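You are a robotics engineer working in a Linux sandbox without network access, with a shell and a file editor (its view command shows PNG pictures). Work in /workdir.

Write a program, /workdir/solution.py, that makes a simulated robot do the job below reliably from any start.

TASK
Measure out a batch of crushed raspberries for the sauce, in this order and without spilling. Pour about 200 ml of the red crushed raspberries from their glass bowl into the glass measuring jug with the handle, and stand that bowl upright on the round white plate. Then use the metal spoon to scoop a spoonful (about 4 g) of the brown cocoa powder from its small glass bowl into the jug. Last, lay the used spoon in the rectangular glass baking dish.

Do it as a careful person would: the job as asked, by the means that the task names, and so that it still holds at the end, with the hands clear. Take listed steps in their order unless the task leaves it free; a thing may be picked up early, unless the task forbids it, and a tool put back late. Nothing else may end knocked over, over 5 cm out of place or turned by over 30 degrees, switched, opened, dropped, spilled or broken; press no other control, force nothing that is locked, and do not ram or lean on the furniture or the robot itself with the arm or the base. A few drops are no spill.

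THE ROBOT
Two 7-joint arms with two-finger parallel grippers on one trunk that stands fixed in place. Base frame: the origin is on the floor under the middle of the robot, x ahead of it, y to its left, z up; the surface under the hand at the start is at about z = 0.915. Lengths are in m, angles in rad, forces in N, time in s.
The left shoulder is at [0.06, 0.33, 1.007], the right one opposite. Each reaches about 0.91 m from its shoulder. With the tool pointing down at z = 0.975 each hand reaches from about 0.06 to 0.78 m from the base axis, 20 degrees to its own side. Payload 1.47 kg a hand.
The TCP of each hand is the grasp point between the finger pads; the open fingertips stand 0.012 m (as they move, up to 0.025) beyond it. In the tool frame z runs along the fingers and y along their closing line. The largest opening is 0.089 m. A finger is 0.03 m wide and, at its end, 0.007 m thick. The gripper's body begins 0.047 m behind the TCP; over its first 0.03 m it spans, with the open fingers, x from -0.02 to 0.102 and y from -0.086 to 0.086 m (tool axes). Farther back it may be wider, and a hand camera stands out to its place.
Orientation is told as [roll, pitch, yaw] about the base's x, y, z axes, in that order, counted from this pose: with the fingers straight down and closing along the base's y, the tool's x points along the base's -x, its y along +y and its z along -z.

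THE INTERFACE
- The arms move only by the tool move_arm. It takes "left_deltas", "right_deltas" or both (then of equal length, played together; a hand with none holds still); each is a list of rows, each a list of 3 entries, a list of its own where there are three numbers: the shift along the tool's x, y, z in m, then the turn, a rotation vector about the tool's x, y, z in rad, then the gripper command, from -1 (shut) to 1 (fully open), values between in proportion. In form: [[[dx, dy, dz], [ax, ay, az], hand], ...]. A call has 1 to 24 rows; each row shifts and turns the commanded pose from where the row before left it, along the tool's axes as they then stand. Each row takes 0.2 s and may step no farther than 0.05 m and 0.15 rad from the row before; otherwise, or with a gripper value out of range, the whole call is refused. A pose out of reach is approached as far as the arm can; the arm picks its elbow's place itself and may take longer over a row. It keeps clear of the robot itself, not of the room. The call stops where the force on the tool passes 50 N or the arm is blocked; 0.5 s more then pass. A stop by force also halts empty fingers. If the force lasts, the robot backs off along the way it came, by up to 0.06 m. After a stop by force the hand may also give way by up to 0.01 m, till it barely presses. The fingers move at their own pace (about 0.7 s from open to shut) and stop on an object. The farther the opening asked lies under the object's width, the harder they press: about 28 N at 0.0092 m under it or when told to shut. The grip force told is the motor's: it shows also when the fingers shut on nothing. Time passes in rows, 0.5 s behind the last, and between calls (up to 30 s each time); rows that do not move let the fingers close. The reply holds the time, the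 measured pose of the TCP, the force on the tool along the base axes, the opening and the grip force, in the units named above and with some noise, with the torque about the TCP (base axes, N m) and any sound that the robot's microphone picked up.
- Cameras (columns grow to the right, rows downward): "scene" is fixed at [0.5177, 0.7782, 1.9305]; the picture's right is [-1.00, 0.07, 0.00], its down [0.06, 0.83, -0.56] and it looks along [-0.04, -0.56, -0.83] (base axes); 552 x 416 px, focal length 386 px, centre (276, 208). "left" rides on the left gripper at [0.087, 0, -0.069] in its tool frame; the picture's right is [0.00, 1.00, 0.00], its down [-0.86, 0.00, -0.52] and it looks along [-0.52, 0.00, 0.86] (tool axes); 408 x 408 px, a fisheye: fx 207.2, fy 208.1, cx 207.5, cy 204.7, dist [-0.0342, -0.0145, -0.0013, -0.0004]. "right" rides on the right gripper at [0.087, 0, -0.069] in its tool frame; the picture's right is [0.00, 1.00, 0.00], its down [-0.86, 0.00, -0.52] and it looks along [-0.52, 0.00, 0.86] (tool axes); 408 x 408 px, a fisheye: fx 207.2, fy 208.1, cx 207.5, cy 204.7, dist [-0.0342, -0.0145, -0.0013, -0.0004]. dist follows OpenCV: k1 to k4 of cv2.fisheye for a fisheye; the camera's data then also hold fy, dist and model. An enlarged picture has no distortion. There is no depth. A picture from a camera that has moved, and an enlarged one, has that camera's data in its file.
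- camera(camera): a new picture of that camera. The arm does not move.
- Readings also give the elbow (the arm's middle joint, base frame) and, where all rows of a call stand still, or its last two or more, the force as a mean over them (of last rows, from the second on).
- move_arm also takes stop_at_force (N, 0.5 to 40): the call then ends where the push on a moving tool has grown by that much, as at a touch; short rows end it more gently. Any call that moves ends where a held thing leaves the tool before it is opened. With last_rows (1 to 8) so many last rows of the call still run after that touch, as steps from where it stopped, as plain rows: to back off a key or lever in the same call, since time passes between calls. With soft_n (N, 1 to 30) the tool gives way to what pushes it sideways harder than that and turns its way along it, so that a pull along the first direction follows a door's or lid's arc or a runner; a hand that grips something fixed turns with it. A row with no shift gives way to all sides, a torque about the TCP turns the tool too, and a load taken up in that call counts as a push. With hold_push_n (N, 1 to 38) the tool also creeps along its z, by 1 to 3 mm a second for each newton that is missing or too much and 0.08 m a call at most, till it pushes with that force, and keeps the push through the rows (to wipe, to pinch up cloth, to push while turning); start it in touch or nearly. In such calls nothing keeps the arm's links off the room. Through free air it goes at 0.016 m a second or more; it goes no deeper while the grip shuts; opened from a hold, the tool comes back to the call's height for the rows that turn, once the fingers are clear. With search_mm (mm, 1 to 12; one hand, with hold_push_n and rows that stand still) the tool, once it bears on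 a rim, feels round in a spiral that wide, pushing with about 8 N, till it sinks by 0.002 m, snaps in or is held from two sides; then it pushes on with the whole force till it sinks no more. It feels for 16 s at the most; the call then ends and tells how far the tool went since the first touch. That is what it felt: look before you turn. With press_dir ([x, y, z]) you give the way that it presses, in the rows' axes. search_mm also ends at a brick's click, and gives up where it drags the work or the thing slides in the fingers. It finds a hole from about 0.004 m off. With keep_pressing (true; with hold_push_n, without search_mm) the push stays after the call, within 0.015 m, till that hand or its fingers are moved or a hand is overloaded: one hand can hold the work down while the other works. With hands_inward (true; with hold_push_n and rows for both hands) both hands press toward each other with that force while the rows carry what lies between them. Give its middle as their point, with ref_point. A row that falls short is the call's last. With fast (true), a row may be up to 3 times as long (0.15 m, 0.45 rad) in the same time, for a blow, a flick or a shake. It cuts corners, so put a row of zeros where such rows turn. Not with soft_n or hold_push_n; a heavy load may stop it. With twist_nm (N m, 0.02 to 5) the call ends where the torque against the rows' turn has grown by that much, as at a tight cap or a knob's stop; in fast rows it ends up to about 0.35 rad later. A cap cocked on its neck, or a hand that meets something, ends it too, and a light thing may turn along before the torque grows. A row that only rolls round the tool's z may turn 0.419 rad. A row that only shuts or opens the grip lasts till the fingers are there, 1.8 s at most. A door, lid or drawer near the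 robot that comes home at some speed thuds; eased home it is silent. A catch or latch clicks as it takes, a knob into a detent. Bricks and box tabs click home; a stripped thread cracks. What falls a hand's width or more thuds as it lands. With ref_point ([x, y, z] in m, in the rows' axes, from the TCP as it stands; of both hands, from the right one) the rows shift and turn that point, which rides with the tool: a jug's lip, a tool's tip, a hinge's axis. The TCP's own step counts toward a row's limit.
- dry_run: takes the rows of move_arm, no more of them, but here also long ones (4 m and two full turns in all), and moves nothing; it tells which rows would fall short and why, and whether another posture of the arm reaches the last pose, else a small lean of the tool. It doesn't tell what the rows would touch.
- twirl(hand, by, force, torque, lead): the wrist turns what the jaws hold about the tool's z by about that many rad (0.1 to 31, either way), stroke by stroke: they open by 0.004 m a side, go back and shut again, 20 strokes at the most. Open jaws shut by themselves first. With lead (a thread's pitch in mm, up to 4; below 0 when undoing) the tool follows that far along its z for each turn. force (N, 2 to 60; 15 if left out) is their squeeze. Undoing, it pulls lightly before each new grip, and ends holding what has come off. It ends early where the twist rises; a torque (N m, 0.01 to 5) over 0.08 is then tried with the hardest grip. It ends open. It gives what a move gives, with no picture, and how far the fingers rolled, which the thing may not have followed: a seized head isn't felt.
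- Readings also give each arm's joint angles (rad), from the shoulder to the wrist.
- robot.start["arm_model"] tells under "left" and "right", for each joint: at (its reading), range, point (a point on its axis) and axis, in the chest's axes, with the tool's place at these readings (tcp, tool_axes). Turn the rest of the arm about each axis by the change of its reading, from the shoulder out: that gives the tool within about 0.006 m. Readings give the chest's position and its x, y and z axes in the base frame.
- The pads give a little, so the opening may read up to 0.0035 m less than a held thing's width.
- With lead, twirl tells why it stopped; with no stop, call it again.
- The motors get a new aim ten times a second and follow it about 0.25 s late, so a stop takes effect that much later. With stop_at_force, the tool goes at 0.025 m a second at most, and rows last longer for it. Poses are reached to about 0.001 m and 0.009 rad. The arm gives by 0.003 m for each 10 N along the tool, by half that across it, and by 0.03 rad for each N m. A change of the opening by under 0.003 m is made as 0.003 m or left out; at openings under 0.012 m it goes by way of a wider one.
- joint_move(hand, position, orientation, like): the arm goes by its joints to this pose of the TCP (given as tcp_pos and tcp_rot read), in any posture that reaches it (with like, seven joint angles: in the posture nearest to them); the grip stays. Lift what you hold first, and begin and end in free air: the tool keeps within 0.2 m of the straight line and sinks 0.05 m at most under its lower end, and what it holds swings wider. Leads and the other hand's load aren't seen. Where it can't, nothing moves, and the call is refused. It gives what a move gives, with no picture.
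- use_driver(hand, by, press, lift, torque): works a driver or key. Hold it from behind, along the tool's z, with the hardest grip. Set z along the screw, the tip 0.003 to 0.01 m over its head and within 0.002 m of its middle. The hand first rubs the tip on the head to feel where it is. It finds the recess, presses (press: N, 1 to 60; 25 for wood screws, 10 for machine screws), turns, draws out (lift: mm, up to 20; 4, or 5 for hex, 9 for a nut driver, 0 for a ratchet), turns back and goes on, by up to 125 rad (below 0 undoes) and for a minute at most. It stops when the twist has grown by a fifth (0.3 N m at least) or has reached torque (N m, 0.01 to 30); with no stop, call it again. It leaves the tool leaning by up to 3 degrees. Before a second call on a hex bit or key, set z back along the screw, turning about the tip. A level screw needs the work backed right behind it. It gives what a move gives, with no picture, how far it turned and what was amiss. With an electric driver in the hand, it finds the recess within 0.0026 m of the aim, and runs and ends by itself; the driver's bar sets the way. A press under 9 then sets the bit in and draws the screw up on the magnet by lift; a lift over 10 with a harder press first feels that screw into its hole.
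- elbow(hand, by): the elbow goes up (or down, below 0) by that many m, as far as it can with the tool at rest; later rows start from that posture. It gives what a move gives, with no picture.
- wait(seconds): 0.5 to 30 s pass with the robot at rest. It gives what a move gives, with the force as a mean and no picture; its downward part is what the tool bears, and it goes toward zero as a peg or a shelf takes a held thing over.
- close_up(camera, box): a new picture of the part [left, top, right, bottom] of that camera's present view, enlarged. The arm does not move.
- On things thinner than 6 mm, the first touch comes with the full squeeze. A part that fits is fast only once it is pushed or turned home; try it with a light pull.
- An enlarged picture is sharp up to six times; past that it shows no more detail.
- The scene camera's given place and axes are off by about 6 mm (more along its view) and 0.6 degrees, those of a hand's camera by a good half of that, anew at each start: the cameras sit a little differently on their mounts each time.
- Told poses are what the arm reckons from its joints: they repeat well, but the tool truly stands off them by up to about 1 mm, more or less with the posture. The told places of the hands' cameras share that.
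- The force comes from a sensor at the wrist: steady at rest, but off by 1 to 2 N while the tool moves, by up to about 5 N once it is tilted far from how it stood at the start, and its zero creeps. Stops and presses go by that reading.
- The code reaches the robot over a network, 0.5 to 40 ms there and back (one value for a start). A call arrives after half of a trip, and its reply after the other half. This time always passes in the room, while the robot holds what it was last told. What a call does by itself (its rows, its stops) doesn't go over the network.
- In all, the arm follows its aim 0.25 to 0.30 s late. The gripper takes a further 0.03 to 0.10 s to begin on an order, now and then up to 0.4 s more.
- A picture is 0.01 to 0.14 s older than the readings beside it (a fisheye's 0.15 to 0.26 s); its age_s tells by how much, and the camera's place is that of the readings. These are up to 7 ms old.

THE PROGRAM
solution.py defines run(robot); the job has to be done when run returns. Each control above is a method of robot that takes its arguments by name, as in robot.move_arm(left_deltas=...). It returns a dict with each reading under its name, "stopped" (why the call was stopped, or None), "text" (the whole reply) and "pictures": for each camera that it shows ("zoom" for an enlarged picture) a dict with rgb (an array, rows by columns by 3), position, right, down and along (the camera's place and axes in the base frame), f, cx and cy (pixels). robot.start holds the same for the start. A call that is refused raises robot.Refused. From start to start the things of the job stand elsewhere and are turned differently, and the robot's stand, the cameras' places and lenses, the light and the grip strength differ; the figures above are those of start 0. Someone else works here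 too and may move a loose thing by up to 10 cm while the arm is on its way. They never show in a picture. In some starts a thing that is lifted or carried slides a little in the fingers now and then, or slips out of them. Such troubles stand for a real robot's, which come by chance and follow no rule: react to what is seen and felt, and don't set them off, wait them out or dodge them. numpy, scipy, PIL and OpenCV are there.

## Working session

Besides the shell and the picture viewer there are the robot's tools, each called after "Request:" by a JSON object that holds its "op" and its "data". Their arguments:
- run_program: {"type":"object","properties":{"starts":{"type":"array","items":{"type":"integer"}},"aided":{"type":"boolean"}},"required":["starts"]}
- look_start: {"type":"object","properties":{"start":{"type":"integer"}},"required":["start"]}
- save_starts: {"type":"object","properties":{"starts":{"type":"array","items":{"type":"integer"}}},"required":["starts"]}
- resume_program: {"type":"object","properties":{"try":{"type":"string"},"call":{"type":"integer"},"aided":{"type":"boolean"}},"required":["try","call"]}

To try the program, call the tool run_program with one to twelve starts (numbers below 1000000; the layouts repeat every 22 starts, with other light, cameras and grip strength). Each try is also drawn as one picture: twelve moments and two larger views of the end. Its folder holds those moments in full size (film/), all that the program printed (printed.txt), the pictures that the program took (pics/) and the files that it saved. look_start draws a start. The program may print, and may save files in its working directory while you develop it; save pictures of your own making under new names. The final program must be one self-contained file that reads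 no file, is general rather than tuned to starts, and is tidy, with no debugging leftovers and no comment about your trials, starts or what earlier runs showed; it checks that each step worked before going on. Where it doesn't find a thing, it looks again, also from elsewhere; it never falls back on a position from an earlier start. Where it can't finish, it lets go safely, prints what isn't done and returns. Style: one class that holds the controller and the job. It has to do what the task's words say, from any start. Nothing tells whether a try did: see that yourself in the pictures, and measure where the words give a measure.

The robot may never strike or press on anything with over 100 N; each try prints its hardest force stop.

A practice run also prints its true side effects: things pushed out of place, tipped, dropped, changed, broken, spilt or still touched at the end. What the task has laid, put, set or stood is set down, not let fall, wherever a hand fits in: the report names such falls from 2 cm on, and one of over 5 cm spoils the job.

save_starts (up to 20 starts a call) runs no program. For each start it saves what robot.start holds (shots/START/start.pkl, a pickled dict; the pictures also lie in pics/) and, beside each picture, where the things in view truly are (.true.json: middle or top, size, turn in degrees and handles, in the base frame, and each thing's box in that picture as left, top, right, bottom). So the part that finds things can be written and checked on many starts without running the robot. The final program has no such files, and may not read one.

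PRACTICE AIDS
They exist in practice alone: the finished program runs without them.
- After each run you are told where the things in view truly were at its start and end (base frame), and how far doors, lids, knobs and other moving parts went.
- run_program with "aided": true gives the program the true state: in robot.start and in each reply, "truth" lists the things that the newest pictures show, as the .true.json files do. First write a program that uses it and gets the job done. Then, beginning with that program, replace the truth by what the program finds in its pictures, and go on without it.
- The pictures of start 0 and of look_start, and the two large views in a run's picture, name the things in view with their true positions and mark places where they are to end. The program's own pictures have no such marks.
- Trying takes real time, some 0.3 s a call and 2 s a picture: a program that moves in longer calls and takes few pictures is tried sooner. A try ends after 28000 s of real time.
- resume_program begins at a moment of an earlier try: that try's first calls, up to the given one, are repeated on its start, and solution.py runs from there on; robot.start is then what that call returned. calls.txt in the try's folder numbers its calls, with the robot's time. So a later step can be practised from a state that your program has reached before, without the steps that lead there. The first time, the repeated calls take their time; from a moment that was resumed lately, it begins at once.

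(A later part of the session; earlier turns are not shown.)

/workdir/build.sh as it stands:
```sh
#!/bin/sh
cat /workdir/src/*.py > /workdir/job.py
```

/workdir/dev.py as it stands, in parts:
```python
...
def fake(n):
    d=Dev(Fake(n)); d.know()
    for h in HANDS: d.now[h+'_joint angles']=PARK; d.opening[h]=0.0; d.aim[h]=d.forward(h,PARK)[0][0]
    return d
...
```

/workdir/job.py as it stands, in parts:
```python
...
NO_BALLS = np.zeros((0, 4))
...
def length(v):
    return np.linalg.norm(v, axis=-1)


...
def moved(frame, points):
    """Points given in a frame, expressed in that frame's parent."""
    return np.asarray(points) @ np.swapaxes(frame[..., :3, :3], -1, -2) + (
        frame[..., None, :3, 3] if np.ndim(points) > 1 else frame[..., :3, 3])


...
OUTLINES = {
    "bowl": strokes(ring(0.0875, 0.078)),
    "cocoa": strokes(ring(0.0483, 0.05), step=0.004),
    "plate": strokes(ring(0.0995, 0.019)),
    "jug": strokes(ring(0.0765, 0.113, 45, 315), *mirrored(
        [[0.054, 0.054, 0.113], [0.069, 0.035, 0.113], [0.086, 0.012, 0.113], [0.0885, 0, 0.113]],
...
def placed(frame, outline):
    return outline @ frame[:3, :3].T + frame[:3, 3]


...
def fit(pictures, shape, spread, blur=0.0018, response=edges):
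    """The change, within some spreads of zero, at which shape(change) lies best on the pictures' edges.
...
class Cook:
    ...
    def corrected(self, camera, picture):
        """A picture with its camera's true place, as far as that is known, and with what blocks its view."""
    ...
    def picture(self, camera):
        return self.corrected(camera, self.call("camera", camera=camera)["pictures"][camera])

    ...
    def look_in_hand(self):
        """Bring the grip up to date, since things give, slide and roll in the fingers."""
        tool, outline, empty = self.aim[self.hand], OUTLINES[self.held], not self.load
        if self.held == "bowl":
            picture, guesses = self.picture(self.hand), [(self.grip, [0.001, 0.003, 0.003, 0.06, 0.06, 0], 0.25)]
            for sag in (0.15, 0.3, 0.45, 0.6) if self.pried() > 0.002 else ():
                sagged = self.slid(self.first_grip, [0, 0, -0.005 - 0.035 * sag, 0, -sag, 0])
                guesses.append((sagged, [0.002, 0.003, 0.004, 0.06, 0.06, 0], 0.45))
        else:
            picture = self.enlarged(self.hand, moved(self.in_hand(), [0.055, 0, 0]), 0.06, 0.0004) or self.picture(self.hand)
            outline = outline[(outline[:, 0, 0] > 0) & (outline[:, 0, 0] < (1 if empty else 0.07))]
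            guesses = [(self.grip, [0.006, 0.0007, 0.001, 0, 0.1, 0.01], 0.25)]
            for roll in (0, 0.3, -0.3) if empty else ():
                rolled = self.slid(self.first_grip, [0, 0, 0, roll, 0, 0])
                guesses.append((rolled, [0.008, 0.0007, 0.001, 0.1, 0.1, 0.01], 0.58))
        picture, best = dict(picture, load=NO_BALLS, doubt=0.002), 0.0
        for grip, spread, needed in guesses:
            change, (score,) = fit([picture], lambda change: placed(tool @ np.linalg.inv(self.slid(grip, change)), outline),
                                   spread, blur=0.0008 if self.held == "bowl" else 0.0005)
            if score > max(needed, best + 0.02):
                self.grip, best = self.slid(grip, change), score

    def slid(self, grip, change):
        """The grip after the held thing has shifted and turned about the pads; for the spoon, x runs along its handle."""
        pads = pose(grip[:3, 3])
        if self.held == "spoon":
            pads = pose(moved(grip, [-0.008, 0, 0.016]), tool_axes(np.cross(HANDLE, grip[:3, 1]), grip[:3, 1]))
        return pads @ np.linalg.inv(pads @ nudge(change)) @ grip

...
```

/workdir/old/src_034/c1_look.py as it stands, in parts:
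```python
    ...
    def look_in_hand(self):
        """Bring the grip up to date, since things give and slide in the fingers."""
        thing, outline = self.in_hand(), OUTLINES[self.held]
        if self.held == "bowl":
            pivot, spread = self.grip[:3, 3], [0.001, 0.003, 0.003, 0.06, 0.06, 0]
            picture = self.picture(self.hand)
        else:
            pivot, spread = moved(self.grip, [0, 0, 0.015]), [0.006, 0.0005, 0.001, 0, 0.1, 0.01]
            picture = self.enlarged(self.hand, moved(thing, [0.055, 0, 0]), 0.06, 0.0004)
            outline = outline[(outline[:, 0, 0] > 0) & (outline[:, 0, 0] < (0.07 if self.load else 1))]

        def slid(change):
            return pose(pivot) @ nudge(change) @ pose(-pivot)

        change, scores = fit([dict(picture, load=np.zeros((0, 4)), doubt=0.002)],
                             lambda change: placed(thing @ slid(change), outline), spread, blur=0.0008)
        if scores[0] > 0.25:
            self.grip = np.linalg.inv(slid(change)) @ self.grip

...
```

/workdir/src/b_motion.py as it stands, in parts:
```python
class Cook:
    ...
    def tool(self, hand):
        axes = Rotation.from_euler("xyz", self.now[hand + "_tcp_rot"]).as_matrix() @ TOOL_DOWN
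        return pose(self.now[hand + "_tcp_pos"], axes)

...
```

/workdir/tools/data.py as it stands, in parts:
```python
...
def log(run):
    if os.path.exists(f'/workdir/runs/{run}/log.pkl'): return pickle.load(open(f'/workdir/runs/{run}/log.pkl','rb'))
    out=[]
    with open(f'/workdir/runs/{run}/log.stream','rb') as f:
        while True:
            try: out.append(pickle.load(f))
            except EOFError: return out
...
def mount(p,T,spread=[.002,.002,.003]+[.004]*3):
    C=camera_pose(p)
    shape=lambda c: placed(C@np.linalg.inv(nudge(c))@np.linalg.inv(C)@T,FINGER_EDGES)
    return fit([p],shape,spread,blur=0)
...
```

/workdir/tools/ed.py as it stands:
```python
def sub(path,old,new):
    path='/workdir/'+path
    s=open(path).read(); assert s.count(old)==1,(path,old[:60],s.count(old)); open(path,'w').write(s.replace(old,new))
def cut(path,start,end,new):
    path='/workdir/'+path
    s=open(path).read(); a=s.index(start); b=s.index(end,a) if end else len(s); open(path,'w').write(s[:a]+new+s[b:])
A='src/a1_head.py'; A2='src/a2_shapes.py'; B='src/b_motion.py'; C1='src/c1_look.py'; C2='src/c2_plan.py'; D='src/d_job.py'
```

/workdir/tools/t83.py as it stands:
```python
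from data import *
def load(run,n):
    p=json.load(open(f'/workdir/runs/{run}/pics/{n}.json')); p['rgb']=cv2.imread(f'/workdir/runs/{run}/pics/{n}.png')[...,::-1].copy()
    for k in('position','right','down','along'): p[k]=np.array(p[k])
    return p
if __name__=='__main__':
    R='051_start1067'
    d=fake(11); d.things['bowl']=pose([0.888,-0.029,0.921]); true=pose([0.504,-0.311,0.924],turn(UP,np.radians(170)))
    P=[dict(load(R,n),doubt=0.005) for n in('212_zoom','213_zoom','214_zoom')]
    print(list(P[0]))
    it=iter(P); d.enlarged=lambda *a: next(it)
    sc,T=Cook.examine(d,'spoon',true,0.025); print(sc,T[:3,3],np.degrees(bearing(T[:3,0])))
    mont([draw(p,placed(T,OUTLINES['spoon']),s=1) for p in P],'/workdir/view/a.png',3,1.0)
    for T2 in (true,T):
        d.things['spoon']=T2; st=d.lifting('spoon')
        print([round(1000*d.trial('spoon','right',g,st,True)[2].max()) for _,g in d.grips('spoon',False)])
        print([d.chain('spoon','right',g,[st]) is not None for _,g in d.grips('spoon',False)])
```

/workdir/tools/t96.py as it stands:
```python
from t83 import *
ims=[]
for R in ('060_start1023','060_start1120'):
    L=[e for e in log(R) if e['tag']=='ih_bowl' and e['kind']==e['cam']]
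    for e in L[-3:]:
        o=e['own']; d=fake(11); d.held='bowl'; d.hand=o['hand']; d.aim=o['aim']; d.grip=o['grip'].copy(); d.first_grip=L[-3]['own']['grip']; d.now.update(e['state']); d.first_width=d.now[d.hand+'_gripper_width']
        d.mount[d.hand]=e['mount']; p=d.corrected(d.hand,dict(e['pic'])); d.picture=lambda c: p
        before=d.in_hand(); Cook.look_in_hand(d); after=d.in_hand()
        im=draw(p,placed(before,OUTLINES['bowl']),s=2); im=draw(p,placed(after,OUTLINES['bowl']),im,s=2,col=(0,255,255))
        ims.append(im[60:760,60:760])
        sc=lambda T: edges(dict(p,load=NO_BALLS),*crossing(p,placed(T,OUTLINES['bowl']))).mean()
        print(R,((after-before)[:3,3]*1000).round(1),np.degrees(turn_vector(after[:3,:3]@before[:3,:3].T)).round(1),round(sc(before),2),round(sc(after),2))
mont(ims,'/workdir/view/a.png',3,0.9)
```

View /workdir/view/a.png

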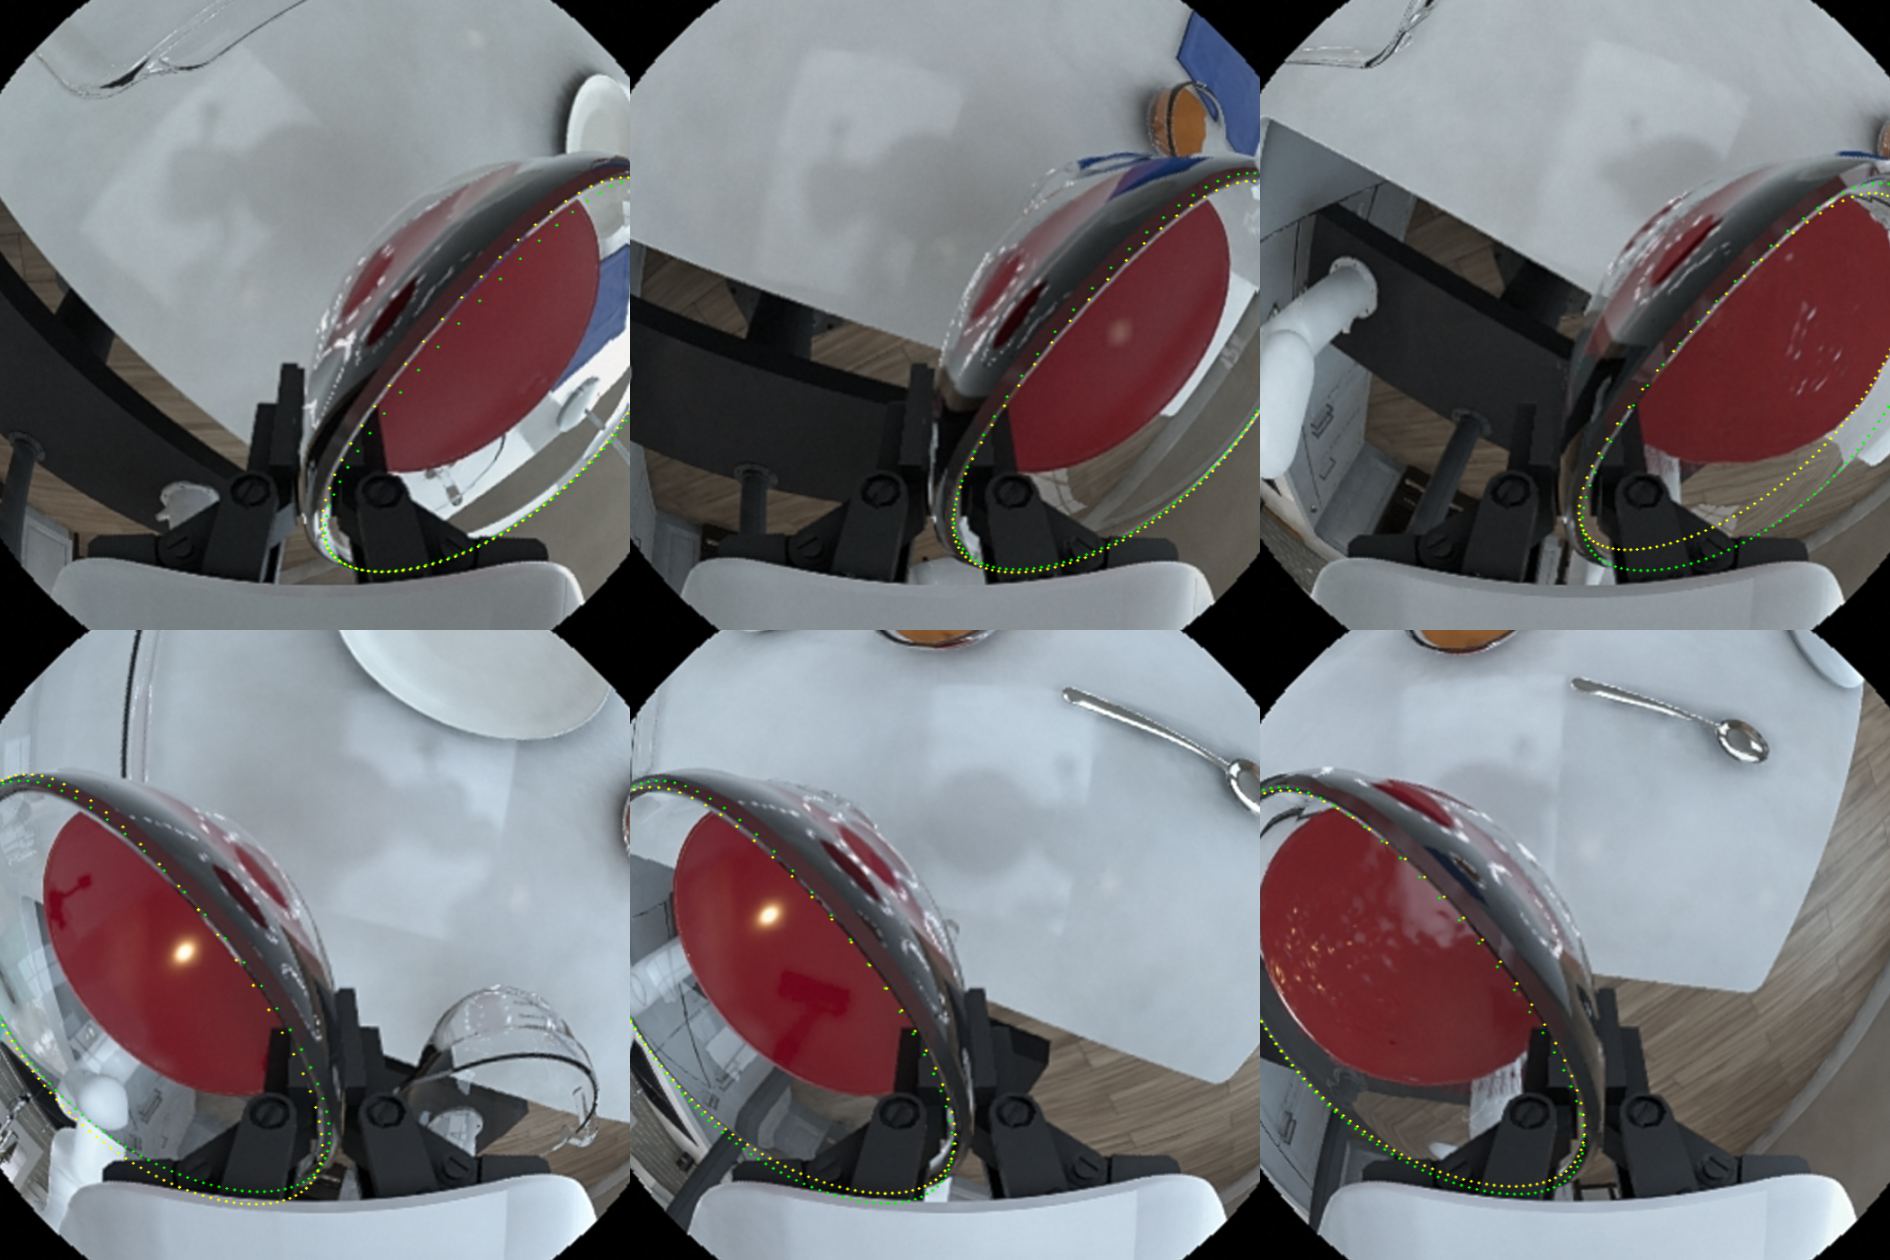

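```bash
cd /workdir/tools; cat > t97.py <<'E'
from t83 import *
from multiprocessing import Pool
def one(R):
    out=[]
    try: L=[e for e in log(R) if e['tag']=='ih_bowl' and e['kind']==e['cam'] and e['own']['held']=='bowl']
    except Exception as x: return out
    d=fake(11)
    for e in L[:12]:
        o=e['own']; t=e['truth'].get('empty glass bowl')
        if t is None: continue
        d.held='bowl'; d.hand=o['hand']; d.aim=o['aim']; d.grip=o['grip'].copy(); d.now.update(e['state'])
        d.mount[d.hand]=e['mount']; p=dict(d.corrected(d.hand,dict(e['pic'])),load=NO_BALLS,doubt=0.002); tool=d.aim[d.hand]; r=[]
        for spread in ([0.0007,0.0015,0.0015,0.02,0.02,0],[0.001,0.003,0.003,0.06,0.06,0]):
            ch,(s,)=fit([p],lambda c: placed(tool@np.linalg.inv(d.slid(d.grip,c)),OUTLINES['bowl']),spread,blur=0.0008)
            T=tool@np.linalg.inv(d.slid(d.grip,ch)); r+=[s,1000*length(moved(T,[0,0,0.0395])-t['centre']),np.degrees(np.arccos(min(T[2,2],1)))-t['tilt']]
        out.append((R,t['tilt'],*np.round(r,2)))
    return out
if __name__=='__main__':
    Rs=[r.split('/')[-2] for r in sorted(glob.glob('/workdir/runs/0[2-6]*/log.stream'))][::-1]
    t0=time.time(); A=[]
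    with Pool(2) as p:
        for r in p.imap(one,Rs):
            A+=r
            if time.time()-t0>45: break
    X=np.array([a[1:] for a in A]); print(len(X),'tilted',(X[:,0]>35).sum())
    for a in A:
        if abs(a[3]-a[6])>3.5: print(*a)
    for m in (-1,0.02,0.04,0.06,0.08,0.1,0.15,1):
        w=X[:,4]>X[:,1]+m; e=np.where(w,X[:,5],X[:,2]); tl=np.where(w,X[:,6],X[:,3])[X[:,0]>15]
        print(m,w.sum(),e.mean().round(2),np.quantile(e,0.95).round(1),e.max().round(1),'tilt',tl.mean().round(2),tl.std().round(2),np.abs(tl).max())
E
time OMP_NUM_THREADS=1 python t97.py
```

```text
231 tilted 46
060_start1120 1 0.15 18.36 0.4 0.6 5.14 1.51
060_start1114 0 0.52 11.95 4.91 0.65 16.17 4.83
060_start1023 24 0.44 4.65 -0.41 0.57 16.07 3.95
047_start1023 8 0.31 25.94 -5.29 0.57 20.56 -4.7
037_start347 1 0.6 2.59 -0.39 0.65 6.75 0.12
037_start337 10 0.21 15.7 -8.5 0.54 3.4 -1.55
034_start313 1 0.46 1.01 0.3 0.48 9.36 6.61
034_start313 6 0.44 8.0 -5.44 0.56 1.1 -0.12
-1 231 4.33 8.4 129.5 tilt -0.04 1.03 3.95
0.02 24 4.19 8.1 129.6 tilt -0.03 1.01 3.95
0.04 10 4.19 8.1 129.6 tilt 0.05 1.0 3.95
0.06 8 4.16 8.1 129.6 tilt 0.05 1.0 3.95
0.08 7 4.15 8.1 129.6 tilt 0.05 1.0 3.95
0.1 6 4.14 8.1 129.6 tilt 0.05 1.0 3.95
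0.15 3 4.1 8.0 129.6 tilt -0.04 0.84 2.15
1 0 4.23 8.2 129.6 tilt -0.04 0.84 2.15
real	0m17.152s
user	0m21.998s
sys	0m3.077s
```

```bash
cd /workdir/tools; cat > p74.py <<'E'
from ed import *
sub(C1,'''        """Bring the grip up to date, since things give, slide and roll in the fingers."""
''','''        """Bring the grip up to date, since things give, slide and roll in the fingers.

        Each guess has its spread, the score that it needs, and the lead that it needs over the guesses before it.
        """
''')
sub(C1,'''            picture, guesses = self.picture(self.hand), [(self.grip, [0.001, 0.003, 0.003, 0.06, 0.06, 0], 0.25)]
''','''            picture = self.picture(self.hand)
            guesses = [(self.grip, [0.0007, 0.0015, 0.0015, 0.02, 0.02, 0], 0.25, 0),
                       (self.grip, [0.001, 0.003, 0.003, 0.06, 0.06, 0], 0.25, 0.14)]
''')
sub(C1,"[0.002, 0.003, 0.004, 0.06, 0.06, 0], 0.45))","[0.002, 0.003, 0.004, 0.06, 0.06, 0], 0.45, 0.02))")
sub(C1,"[0.006, 0.0007, 0.001, 0, 0.1, 0.01], 0.25)]","[0.006, 0.0007, 0.001, 0, 0.1, 0.01], 0.25, 0)]")
sub(C1,"[0.008, 0.0007, 0.001, 0.1, 0.1, 0.01], 0.58))","[0.008, 0.0007, 0.001, 0.1, 0.1, 0.01], 0.58, 0.02))")
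sub(C1,"for grip, spread, needed in guesses:","for grip, spread, needed, lead in guesses:")
sub(C1,"if score > max(needed, best + 0.02):","if score > max(needed, best + lead):")
E
python p74.py; cd ..; ./build.sh; cd tools; python t96.py; time OMP_NUM_THREADS=1 python simh.py 0 1 2 3 4 5 6 7 8 9 10 11 12 13 14 15 16 17 18 19 20 | sed -E 's/\[\([0-9].*\)\]//'; cd ..; cp job.py solution.py; cp job.py old/solution_061.py; rm -rf old/src_061; cp -r src old/src_061
```

```text
060_start1023 [-2.5 -2.9 -2.6] [-1.3  1.2  0. ] 0.31 0.67
060_start1023 [-1.6 -0.9  0.6] [-0.2 -0.1  0. ] 0.46 0.65
060_start1023 [ 1.6 -0.1  1.4] [-0.3 -0.3 -0.1] 0.42 0.48
060_start1120 [-0.2  0.  -1.3] [ 0.2  0.8 -0. ] 0.49 0.6
060_start1120 [ 1.4  1.7 -0.2] [ 1.5 -1.5 -0. ] 0.48 0.62
060_start1120 [ 0.2  0.8 -1.6] [ 0.9 -0.4  0.3] 0.58 0.65
0 bL sR sL tip0 []   clock 144 shorts 0 twist 1.2 cpu 14
1 bL sR sR tip0 []   clock 144 shorts 0 twist 0.9 cpu 8
2 bL sR tip1 []   clock 110 shorts 0 twist 1.3 cpu 8
3 bL sR sR tip0 sL []   clock 168 shorts 0 twist 1.0 cpu 18
4 bL sR sL tip0 []   clock 143 shorts 0 twist 1.0 cpu 14
5 bR sR tip0 []   clock 127 shorts 0 twist 1.1 cpu 7
6 bR bR sR sR tip0 []   clock 184 shorts 0 twist 1.0 cpu 13
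7 bR bL sR sR tip1 []   clock 191 shorts 0 twist 1.0 cpu 18
8 bR sR tip0 []   clock 122 shorts 0 twist 1.0 cpu 7
9 bL sR tip0 []   clock 113 shorts 0 twist 1.3 cpu 6
10 bR sR sR tip0 []   clock 140 shorts 0 twist 1.0 cpu 11
11 bR bR sR sR tip0 []   clock 186 shorts 0 twist 1.1 cpu 14
12 bL sR tip0 []   clock 110 shorts 0 twist 1.1 cpu 9
13 bL sR sR tip0 []   clock 151 shorts 0 twist 1.1 cpu 12
14 bR bL sR tip0 []   clock 143 shorts 0 twist 1.0 cpu 11
15 bL sR sL tip0 []   clock 146 shorts 0 twist 1.1 cpu 16
16 bL bL sR sL tip2 []   clock 180 shorts 0 twist 1.2 cpu 19
17 bR sR sR tip0 []   clock 148 shorts 0 twist 0.9 cpu 10
18 bL sR tip0 []   clock 119 shorts 0 twist 1.4 cpu 7
19 bR bL sR tip0 []   clock 146 shorts 0 twist 1.2 cpu 11
20 bR sR tip0 []   clock 119 shorts 0 twist 0.8 cpu 8
real	2m6.207s
user	4m2.854s
sys	0m2.036s
```

Request:
{"op": "run_program", "data": {"starts": [1124,1125,1126,1127,1128,1129,1130,1131,1132,1133]}}

```text
start 1124: the program ran to its end; ended at 249 s after 182 calls; force stops 0; side effects: none; picture: runs/061_start1124/film.png
truly, at the start (base frame, m): empty glass bowl middle [0.308, 0.099, 0.955], turned 15.0 degrees; glass measuring jug middle [0.38, -0.127, 0.972], turned 90.0 degrees; side plate middle [0.746, 0.011, 0.925], turned 175.0 degrees; spoon middle [0.492, -0.349, 0.924], turned 58.0 degrees; small bowl of cocoa middle [0.532, -0.118, 0.94], turned -100.0 degrees; glass baking dish middle [0.561, 0.39, 0.941], turned 174.0 degrees
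truly, at the end (base frame, m): empty glass bowl middle [0.747, 0.007, 0.961], turned 104.0 degrees; glass measuring jug middle [0.38, -0.127, 0.972], turned 90.0 degrees; side plate middle [0.746, 0.011, 0.925], turned 175.0 degrees; spoon middle [0.559, 0.39, 0.929], turned -6.0 degrees; small bowl of cocoa middle [0.532, -0.118, 0.94], turned -100.0 degrees; glass baking dish middle [0.561, 0.39, 0.941], turned 174.0 degrees; rechargeable work lamp middle [0.675, -0.463, 1.146], turned 90.0 degrees
truly, parts that move: work lamp button slides from 0 (shut) to 2 (open) mm: -0 at the start, -0 to -0 on the way, -0 at the end
Done: the jug holds about 200 ml of raspberries and 4.2 g of cocoa.

start 1125: the program ran to its end; ended at 334 s after 252 calls; force stops 0; side effects: none; picture: runs/061_start1125/film.png
truly, at the start (base frame, m): empty glass bowl middle [0.45, 0.15, 0.955], turned 90.0 degrees; glass measuring jug middle [0.43, -0.077, 0.972], turned 90.0 degrees; side plate middle [0.754, 0.044, 0.925], turned -91.0 degrees; spoon middle [0.389, -0.3, 0.924], turned 19.0 degrees; small bowl of cocoa middle [0.582, -0.139, 0.94], turned -165.0 degrees; glass baking dish middle [0.608, 0.399, 0.941], turned -174.0 degrees
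truly, at the end (base frame, m): empty glass bowl middle [0.758, 0.041, 0.961], turned 143.0 degrees; glass measuring jug middle [0.43, -0.077, 0.972], turned 90.0 degrees; side plate middle [0.754, 0.044, 0.925], turned -91.0 degrees; spoon middle [0.53, 0.391, 0.929], turned 64.0 degrees; small bowl of cocoa middle [0.582, -0.139, 0.94], turned -165.0 degrees; glass baking dish middle [0.608, 0.399, 0.941], turned -174.0 degrees
truly, parts that move: work lamp button slides from 0 (shut) to 2 (open) mm: -0 at the start, -0 to -0 on the way, -0 at the end
Done: the jug holds about 201 ml of raspberries and 3.0 g of cocoa.

start 1126: the program ran to its end; ended at 233 s after 179 calls; force stops 0; side effects: none; picture: runs/061_start1126/film.png
truly, at the start (base frame, m): empty glass bowl middle [0.458, 0.311, 0.955], turned -84.0 degrees; glass measuring jug middle [0.38, 0.073, 0.972], turned 90.0 degrees; side plate middle [0.757, 0.259, 0.925], turned -55.0 degrees; spoon middle [0.348, -0.242, 0.924], turned 165.0 degrees; small bowl of cocoa middle [0.55, 0.07, 0.94], turned -180.0 degrees; glass baking dish middle [0.45, 0.55, 0.941], turned -180.0 degrees; rechargeable work lamp middle [0.675, -0.263, 1.146], turned 90.0 degrees; dish cloth middle [0.723, -0.038, 0.918], its own corners [[0.834, -0.152, 0.92], [0.839, 0.066, 0.918], [0.619, 0.072, 0.918], [0.614, -0.146, 0.918]], 100% lying open
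truly, at the end (base frame, m): empty glass bowl middle [0.758, 0.259, 0.961], turned -38.0 degrees; glass measuring jug middle [0.38, 0.073, 0.972], turned 90.0 degrees; side plate middle [0.757, 0.259, 0.925], turned -55.0 degrees; spoon middle [0.45, 0.548, 0.929], turned -30.0 degrees; small bowl of cocoa middle [0.55, 0.07, 0.94], turned -180.0 degrees; glass baking dish middle [0.45, 0.55, 0.941], turned -180.0 degrees
truly, parts that move: work lamp button slides from 0 (shut) to 2 (open) mm: -0 at the start, -0 to -0 on the way, -0 at the end
Done: the jug holds about 199 ml of raspberries and 4.0 g of cocoa.

start 1127: the program ran to its end; ended at 250 s after 186 calls; force stops 0; side effects: none; picture: runs/061_start1127/film.png
truly, at the start (base frame, m): empty glass bowl middle [0.45, 0.019, 0.955], turned 7.0 degrees; glass measuring jug middle [0.534, -0.229, 0.972], turned -10.0 degrees; side plate middle [0.856, -0.019, 0.925], turned 54.0 degrees; spoon middle [0.441, -0.442, 0.924], turned -125.0 degrees; small bowl of cocoa middle [0.647, -0.392, 0.94], turned 9.0 degrees; glass baking dish middle [0.54, 0.294, 0.941], turned -2.0 degrees
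truly, at the end (base frame, m): empty glass bowl middle [0.822, -0.03, 0.964], turned 54.0 degrees; glass measuring jug middle [0.534, -0.229, 0.972], turned -10.0 degrees; side plate middle [0.855, -0.019, 0.925], turned 55.0 degrees; spoon middle [0.541, 0.293, 0.929], turned 12.0 degrees; small bowl of cocoa middle [0.647, -0.392, 0.94], turned 9.0 degrees; glass baking dish middle [0.54, 0.294, 0.941], turned -2.0 degrees
truly, parts that move: bowl drawer slides from 0 (shut) to 390 (open) mm: 0 at the start, 0 to 0 on the way, 0 at the end; work lamp button slides from 0 (shut) to 2 (open) mm: -0 at the start, -0 to -0 on the way, -0 at the end; baking drawer slides from 0 (shut) to 390 (open) mm: 0 at the start, 0 to 0 on the way, 0 at the end
Done: the jug holds about 203 ml of raspberries and 4.2 g of cocoa.

start 1128: the program ran to its end; ended at 473 s after 327 calls; force stops 0; side effects: none; picture: runs/061_start1128/film.png
truly, at the start (base frame, m): empty glass bowl middle [0.55, 0.05, 0.955], turned 90.0 degrees; glass measuring jug middle [0.53, -0.177, 0.972], turned 90.0 degrees; side plate middle [0.885, -0.006, 0.925], turned -6.0 degrees; spoon middle [0.531, -0.486, 0.924], turned 176.0 degrees; small bowl of cocoa middle [0.701, -0.149, 0.94], turned -2.0 degrees; glass baking dish middle [0.64, 0.285, 0.941], turned -179.0 degrees
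truly, at the end (base frame, m): empty glass bowl middle [0.888, -0.003, 0.961], turned 28.0 degrees; glass measuring jug middle [0.53, -0.177, 0.972], turned 90.0 degrees; side plate middle [0.885, -0.006, 0.925], turned -6.0 degrees; spoon middle [0.617, 0.285, 0.929], turned 30.0 degrees; small bowl of cocoa middle [0.698, -0.154, 0.94], turned 0.0 degrees; glass baking dish middle [0.64, 0.285, 0.941], turned -179.0 degrees
truly, parts that move: baking drawer slides from 0 (shut) to 390 (open) mm: 0 at the start, 0 to 0 on the way, 0 at the end; bowl drawer slides from 0 (shut) to 390 (open) mm: 0 at the start, 0 to 0 on the way, 0 at the end; work lamp button slides from 0 (shut) to 2 (open) mm: -0 at the start, -0 to -0 on the way, -0 at the end
Done: the jug holds about 200 ml of raspberries and 4.6 g of cocoa.

start 1129: the program ran to its end; ended at 293 s after 202 calls; force stops 0; side effects: none; picture: runs/061_start1129/film.png
truly, at the start (base frame, m): empty glass bowl middle [0.418, 0.068, 0.955], turned -175.0 degrees; glass measuring jug middle [0.523, -0.235, 0.972], turned -18.0 degrees; side plate middle [0.875, 0.025, 0.925], turned -174.0 degrees; spoon middle [0.459, -0.475, 0.924], turned 141.0 degrees; small bowl of cocoa middle [0.672, -0.068, 0.94], turned 180.0 degrees; glass baking dish middle [0.55, 0.3, 0.941], turned 180.0 degrees
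truly, at the end (base frame, m): empty glass bowl middle [0.875, 0.02, 0.961], turned -104.0 degrees; glass measuring jug middle [0.523, -0.235, 0.972], turned -18.0 degrees; side plate middle [0.875, 0.025, 0.925], turned -174.0 degrees; spoon middle [0.554, 0.297, 0.929], turned 15.0 degrees; small bowl of cocoa middle [0.672, -0.068, 0.94], turned 180.0 degrees; glass baking dish middle [0.55, 0.3, 0.941], turned 180.0 degrees
truly, parts that move: baking drawer slides from 0 (shut) to 390 (open) mm: 0 at the start, 0 to 0 on the way, 0 at the end; bowl drawer slides from 0 (shut) to 390 (open) mm: 0 at the start, 0 to 0 on the way, 0 at the end; work lamp button slides from 0 (shut) to 2 (open) mm: -0 at the start, -0 to -0 on the way, -0 at the end
Done: the jug holds about 198 ml of raspberries and 4.7 g of cocoa.

start 1130: the program ran to its end; ended at 389 s after 320 calls; force stops 0; side effects: dessert spoon was dropped, not set down; spoon was let fall 13 cm into its place; picture: runs/061_start1130/film.png
truly, at the start (base frame, m): empty glass bowl middle [0.55, 0.05, 0.955], turned 90.0 degrees; glass measuring jug middle [0.463, -0.261, 0.972], turned -120.0 degrees; side plate middle [0.806, 0.001, 0.925], turned 91.0 degrees; spoon middle [0.628, -0.439, 0.924], turned -89.0 degrees; small bowl of cocoa middle [0.685, -0.254, 0.94], turned -82.0 degrees; glass baking dish middle [0.491, 0.365, 0.941], turned 88.0 degrees
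truly, at the end (base frame, m): empty glass bowl middle [0.802, 0.002, 0.961], turned 106.0 degrees; glass measuring jug middle [0.524, -0.199, 0.972], turned -120.0 degrees; side plate middle [0.806, 0.001, 0.925], turned 91.0 degrees; spoon middle [0.617, -0.309, 0.924], turned -71.0 degrees; small bowl of cocoa middle [0.685, -0.254, 0.94], turned -82.0 degrees; glass baking dish middle [0.491, 0.365, 0.941], turned 88.0 degrees
truly, parts that move: baking drawer slides from 0 (shut) to 390 (open) mm: 0 at the start, 0 to 0 on the way, 0 at the end; bowl drawer slides from 0 (shut) to 390 (open) mm: 0 at the start, 0 to 0 on the way, 0 at the end; work lamp button slides from 0 (shut) to 2 (open) mm: -0 at the start, -0 to -0 on the way, -0 at the end
Stopped: the spoon is out of reach. Not done: adding the cocoa, laying the spoon in the dish.

start 1131: the program ran to its end; ended at 210 s after 159 calls; force stops 0; side effects: none; picture: runs/061_start1131/film.png
truly, at the start (base frame, m): empty glass bowl middle [0.55, 0.05, 0.955], turned 90.0 degrees; glass measuring jug middle [0.509, -0.163, 0.972], turned -15.0 degrees; side plate middle [0.841, 0.04, 0.925], turned 71.0 degrees; spoon middle [0.576, -0.549, 0.924], turned 26.0 degrees; small bowl of cocoa middle [0.7, -0.18, 0.94], turned 180.0 degrees; glass baking dish middle [0.6, 0.3, 0.941], turned 180.0 degrees
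truly, at the end (base frame, m): empty glass bowl middle [0.832, 0.04, 0.961], turned 60.0 degrees; glass measuring jug middle [0.509, -0.163, 0.972], turned -15.0 degrees; side plate middle [0.841, 0.04, 0.925], turned 71.0 degrees; spoon middle [0.595, 0.295, 0.929], turned 15.0 degrees; small bowl of cocoa middle [0.7, -0.18, 0.94], turned -180.0 degrees; glass baking dish middle [0.6, 0.3, 0.941], turned 180.0 degrees
truly, parts that move: baking drawer slides from 0 (shut) to 390 (open) mm: 0 at the start, 0 to 0 on the way, 0 at the end; bowl drawer slides from 0 (shut) to 390 (open) mm: 0 at the start, 0 to 0 on the way, 0 at the end; work lamp button slides from 0 (shut) to 2 (open) mm: -0 at the start, -0 to -0 on the way, -0 at the end
Done: the jug holds about 197 ml of raspberries and 4.4 g of cocoa.

start 1132: the program ran to its end; ended at 307 s after 232 calls; force stops 0; side effects: none; picture: runs/061_start1132/film.png
truly, at the start (base frame, m): empty glass bowl middle [0.495, -0.354, 0.955], turned 45.0 degrees; glass measuring jug middle [0.32, -0.5, 0.972], turned 45.0 degrees; side plate middle [0.643, -0.516, 0.925], turned 45.0 degrees; spoon middle [0.13, -0.618, 0.924], turned -162.0 degrees; small bowl of cocoa middle [0.451, -0.583, 0.94], turned -45.0 degrees; glass baking dish middle [0.707, -0.212, 0.941], turned 135.0 degrees
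truly, at the end (base frame, m): empty glass bowl middle [0.645, -0.511, 0.961], turned -122.0 degrees; glass measuring jug middle [0.32, -0.5, 0.972], turned 45.0 degrees; side plate middle [0.643, -0.516, 0.925], turned 45.0 degrees; spoon middle [0.705, -0.214, 0.929], turned -44.0 degrees; small bowl of cocoa middle [0.454, -0.58, 0.94], turned -41.0 degrees; glass baking dish middle [0.707, -0.212, 0.941], turned 135.0 degrees; colander middle [0.622, 0.481, 0.992], turned 45.0 degrees
truly, parts that move: baking drawer slides from 0 (shut) to 390 (open) mm: 0 at the start, 0 to 0 on the way, 0 at the end; bowl drawer slides from 0 (shut) to 390 (open) mm: 0 at the start, 0 to 0 on the way, 0 at the end; work lamp button slides from 0 (shut) to 2 (open) mm: -0 at the start, -0 to -0 on the way, -0 at the end
Done: the jug holds about 198 ml of raspberries and 3.2 g of cocoa.

start 1133: the program ran to its end; ended at 339 s after 237 calls; force stops 0; side effects: none; picture: runs/061_start1133/film.png
truly, at the start (base frame, m): empty glass bowl middle [0.582, 0.059, 0.955], turned -106.0 degrees; glass measuring jug middle [0.53, -0.177, 0.972], turned 90.0 degrees; side plate middle [0.905, -0.021, 0.925], turned 143.0 degrees; spoon middle [0.591, -0.357, 0.924], turned 173.0 degrees; small bowl of cocoa middle [0.689, -0.204, 0.94], turned -73.0 degrees; glass baking dish middle [0.588, 0.409, 0.941], turned 97.0 degrees
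truly, at the end (base frame, m): empty glass bowl middle [0.885, -0.031, 0.961], turned -86.0 degrees; glass measuring jug middle [0.53, -0.177, 0.972], turned 90.0 degrees; side plate middle [0.905, -0.021, 0.925], turned 142.0 degrees; spoon middle [0.589, 0.406, 0.929], turned 97.0 degrees; small bowl of cocoa middle [0.689, -0.204, 0.94], turned -73.0 degrees; glass baking dish middle [0.588, 0.409, 0.941], turned 97.0 degrees
truly, parts that move: baking drawer slides from 0 (shut) to 390 (open) mm: 0 at the start, 0 to 0 on the way, 0 at the end; bowl drawer slides from 0 (shut) to 390 (open) mm: 0 at the start, 0 to 0 on the way, 0 at the end; work lamp button slides from 0 (shut) to 2 (open) mm: -0 at the start, -0 to -0 on the way, -0 at the end
Done: the jug holds about 197 ml of raspberries and 4.5 g of cocoa.
```

```bash
cd /workdir && cmp solution.py old/solution_061.py && echo same && wc solution.py && ls runs | tail -15
```

```text
same
 1568 10115 85054 solution.py
060_start1102
060_start1112
060_start1114
060_start1116
060_start1120
061_start1124
061_start1125
061_start1126
061_start1127
061_start1128
061_start1129
061_start1130
061_start1131
061_start1132
061_start1133
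```

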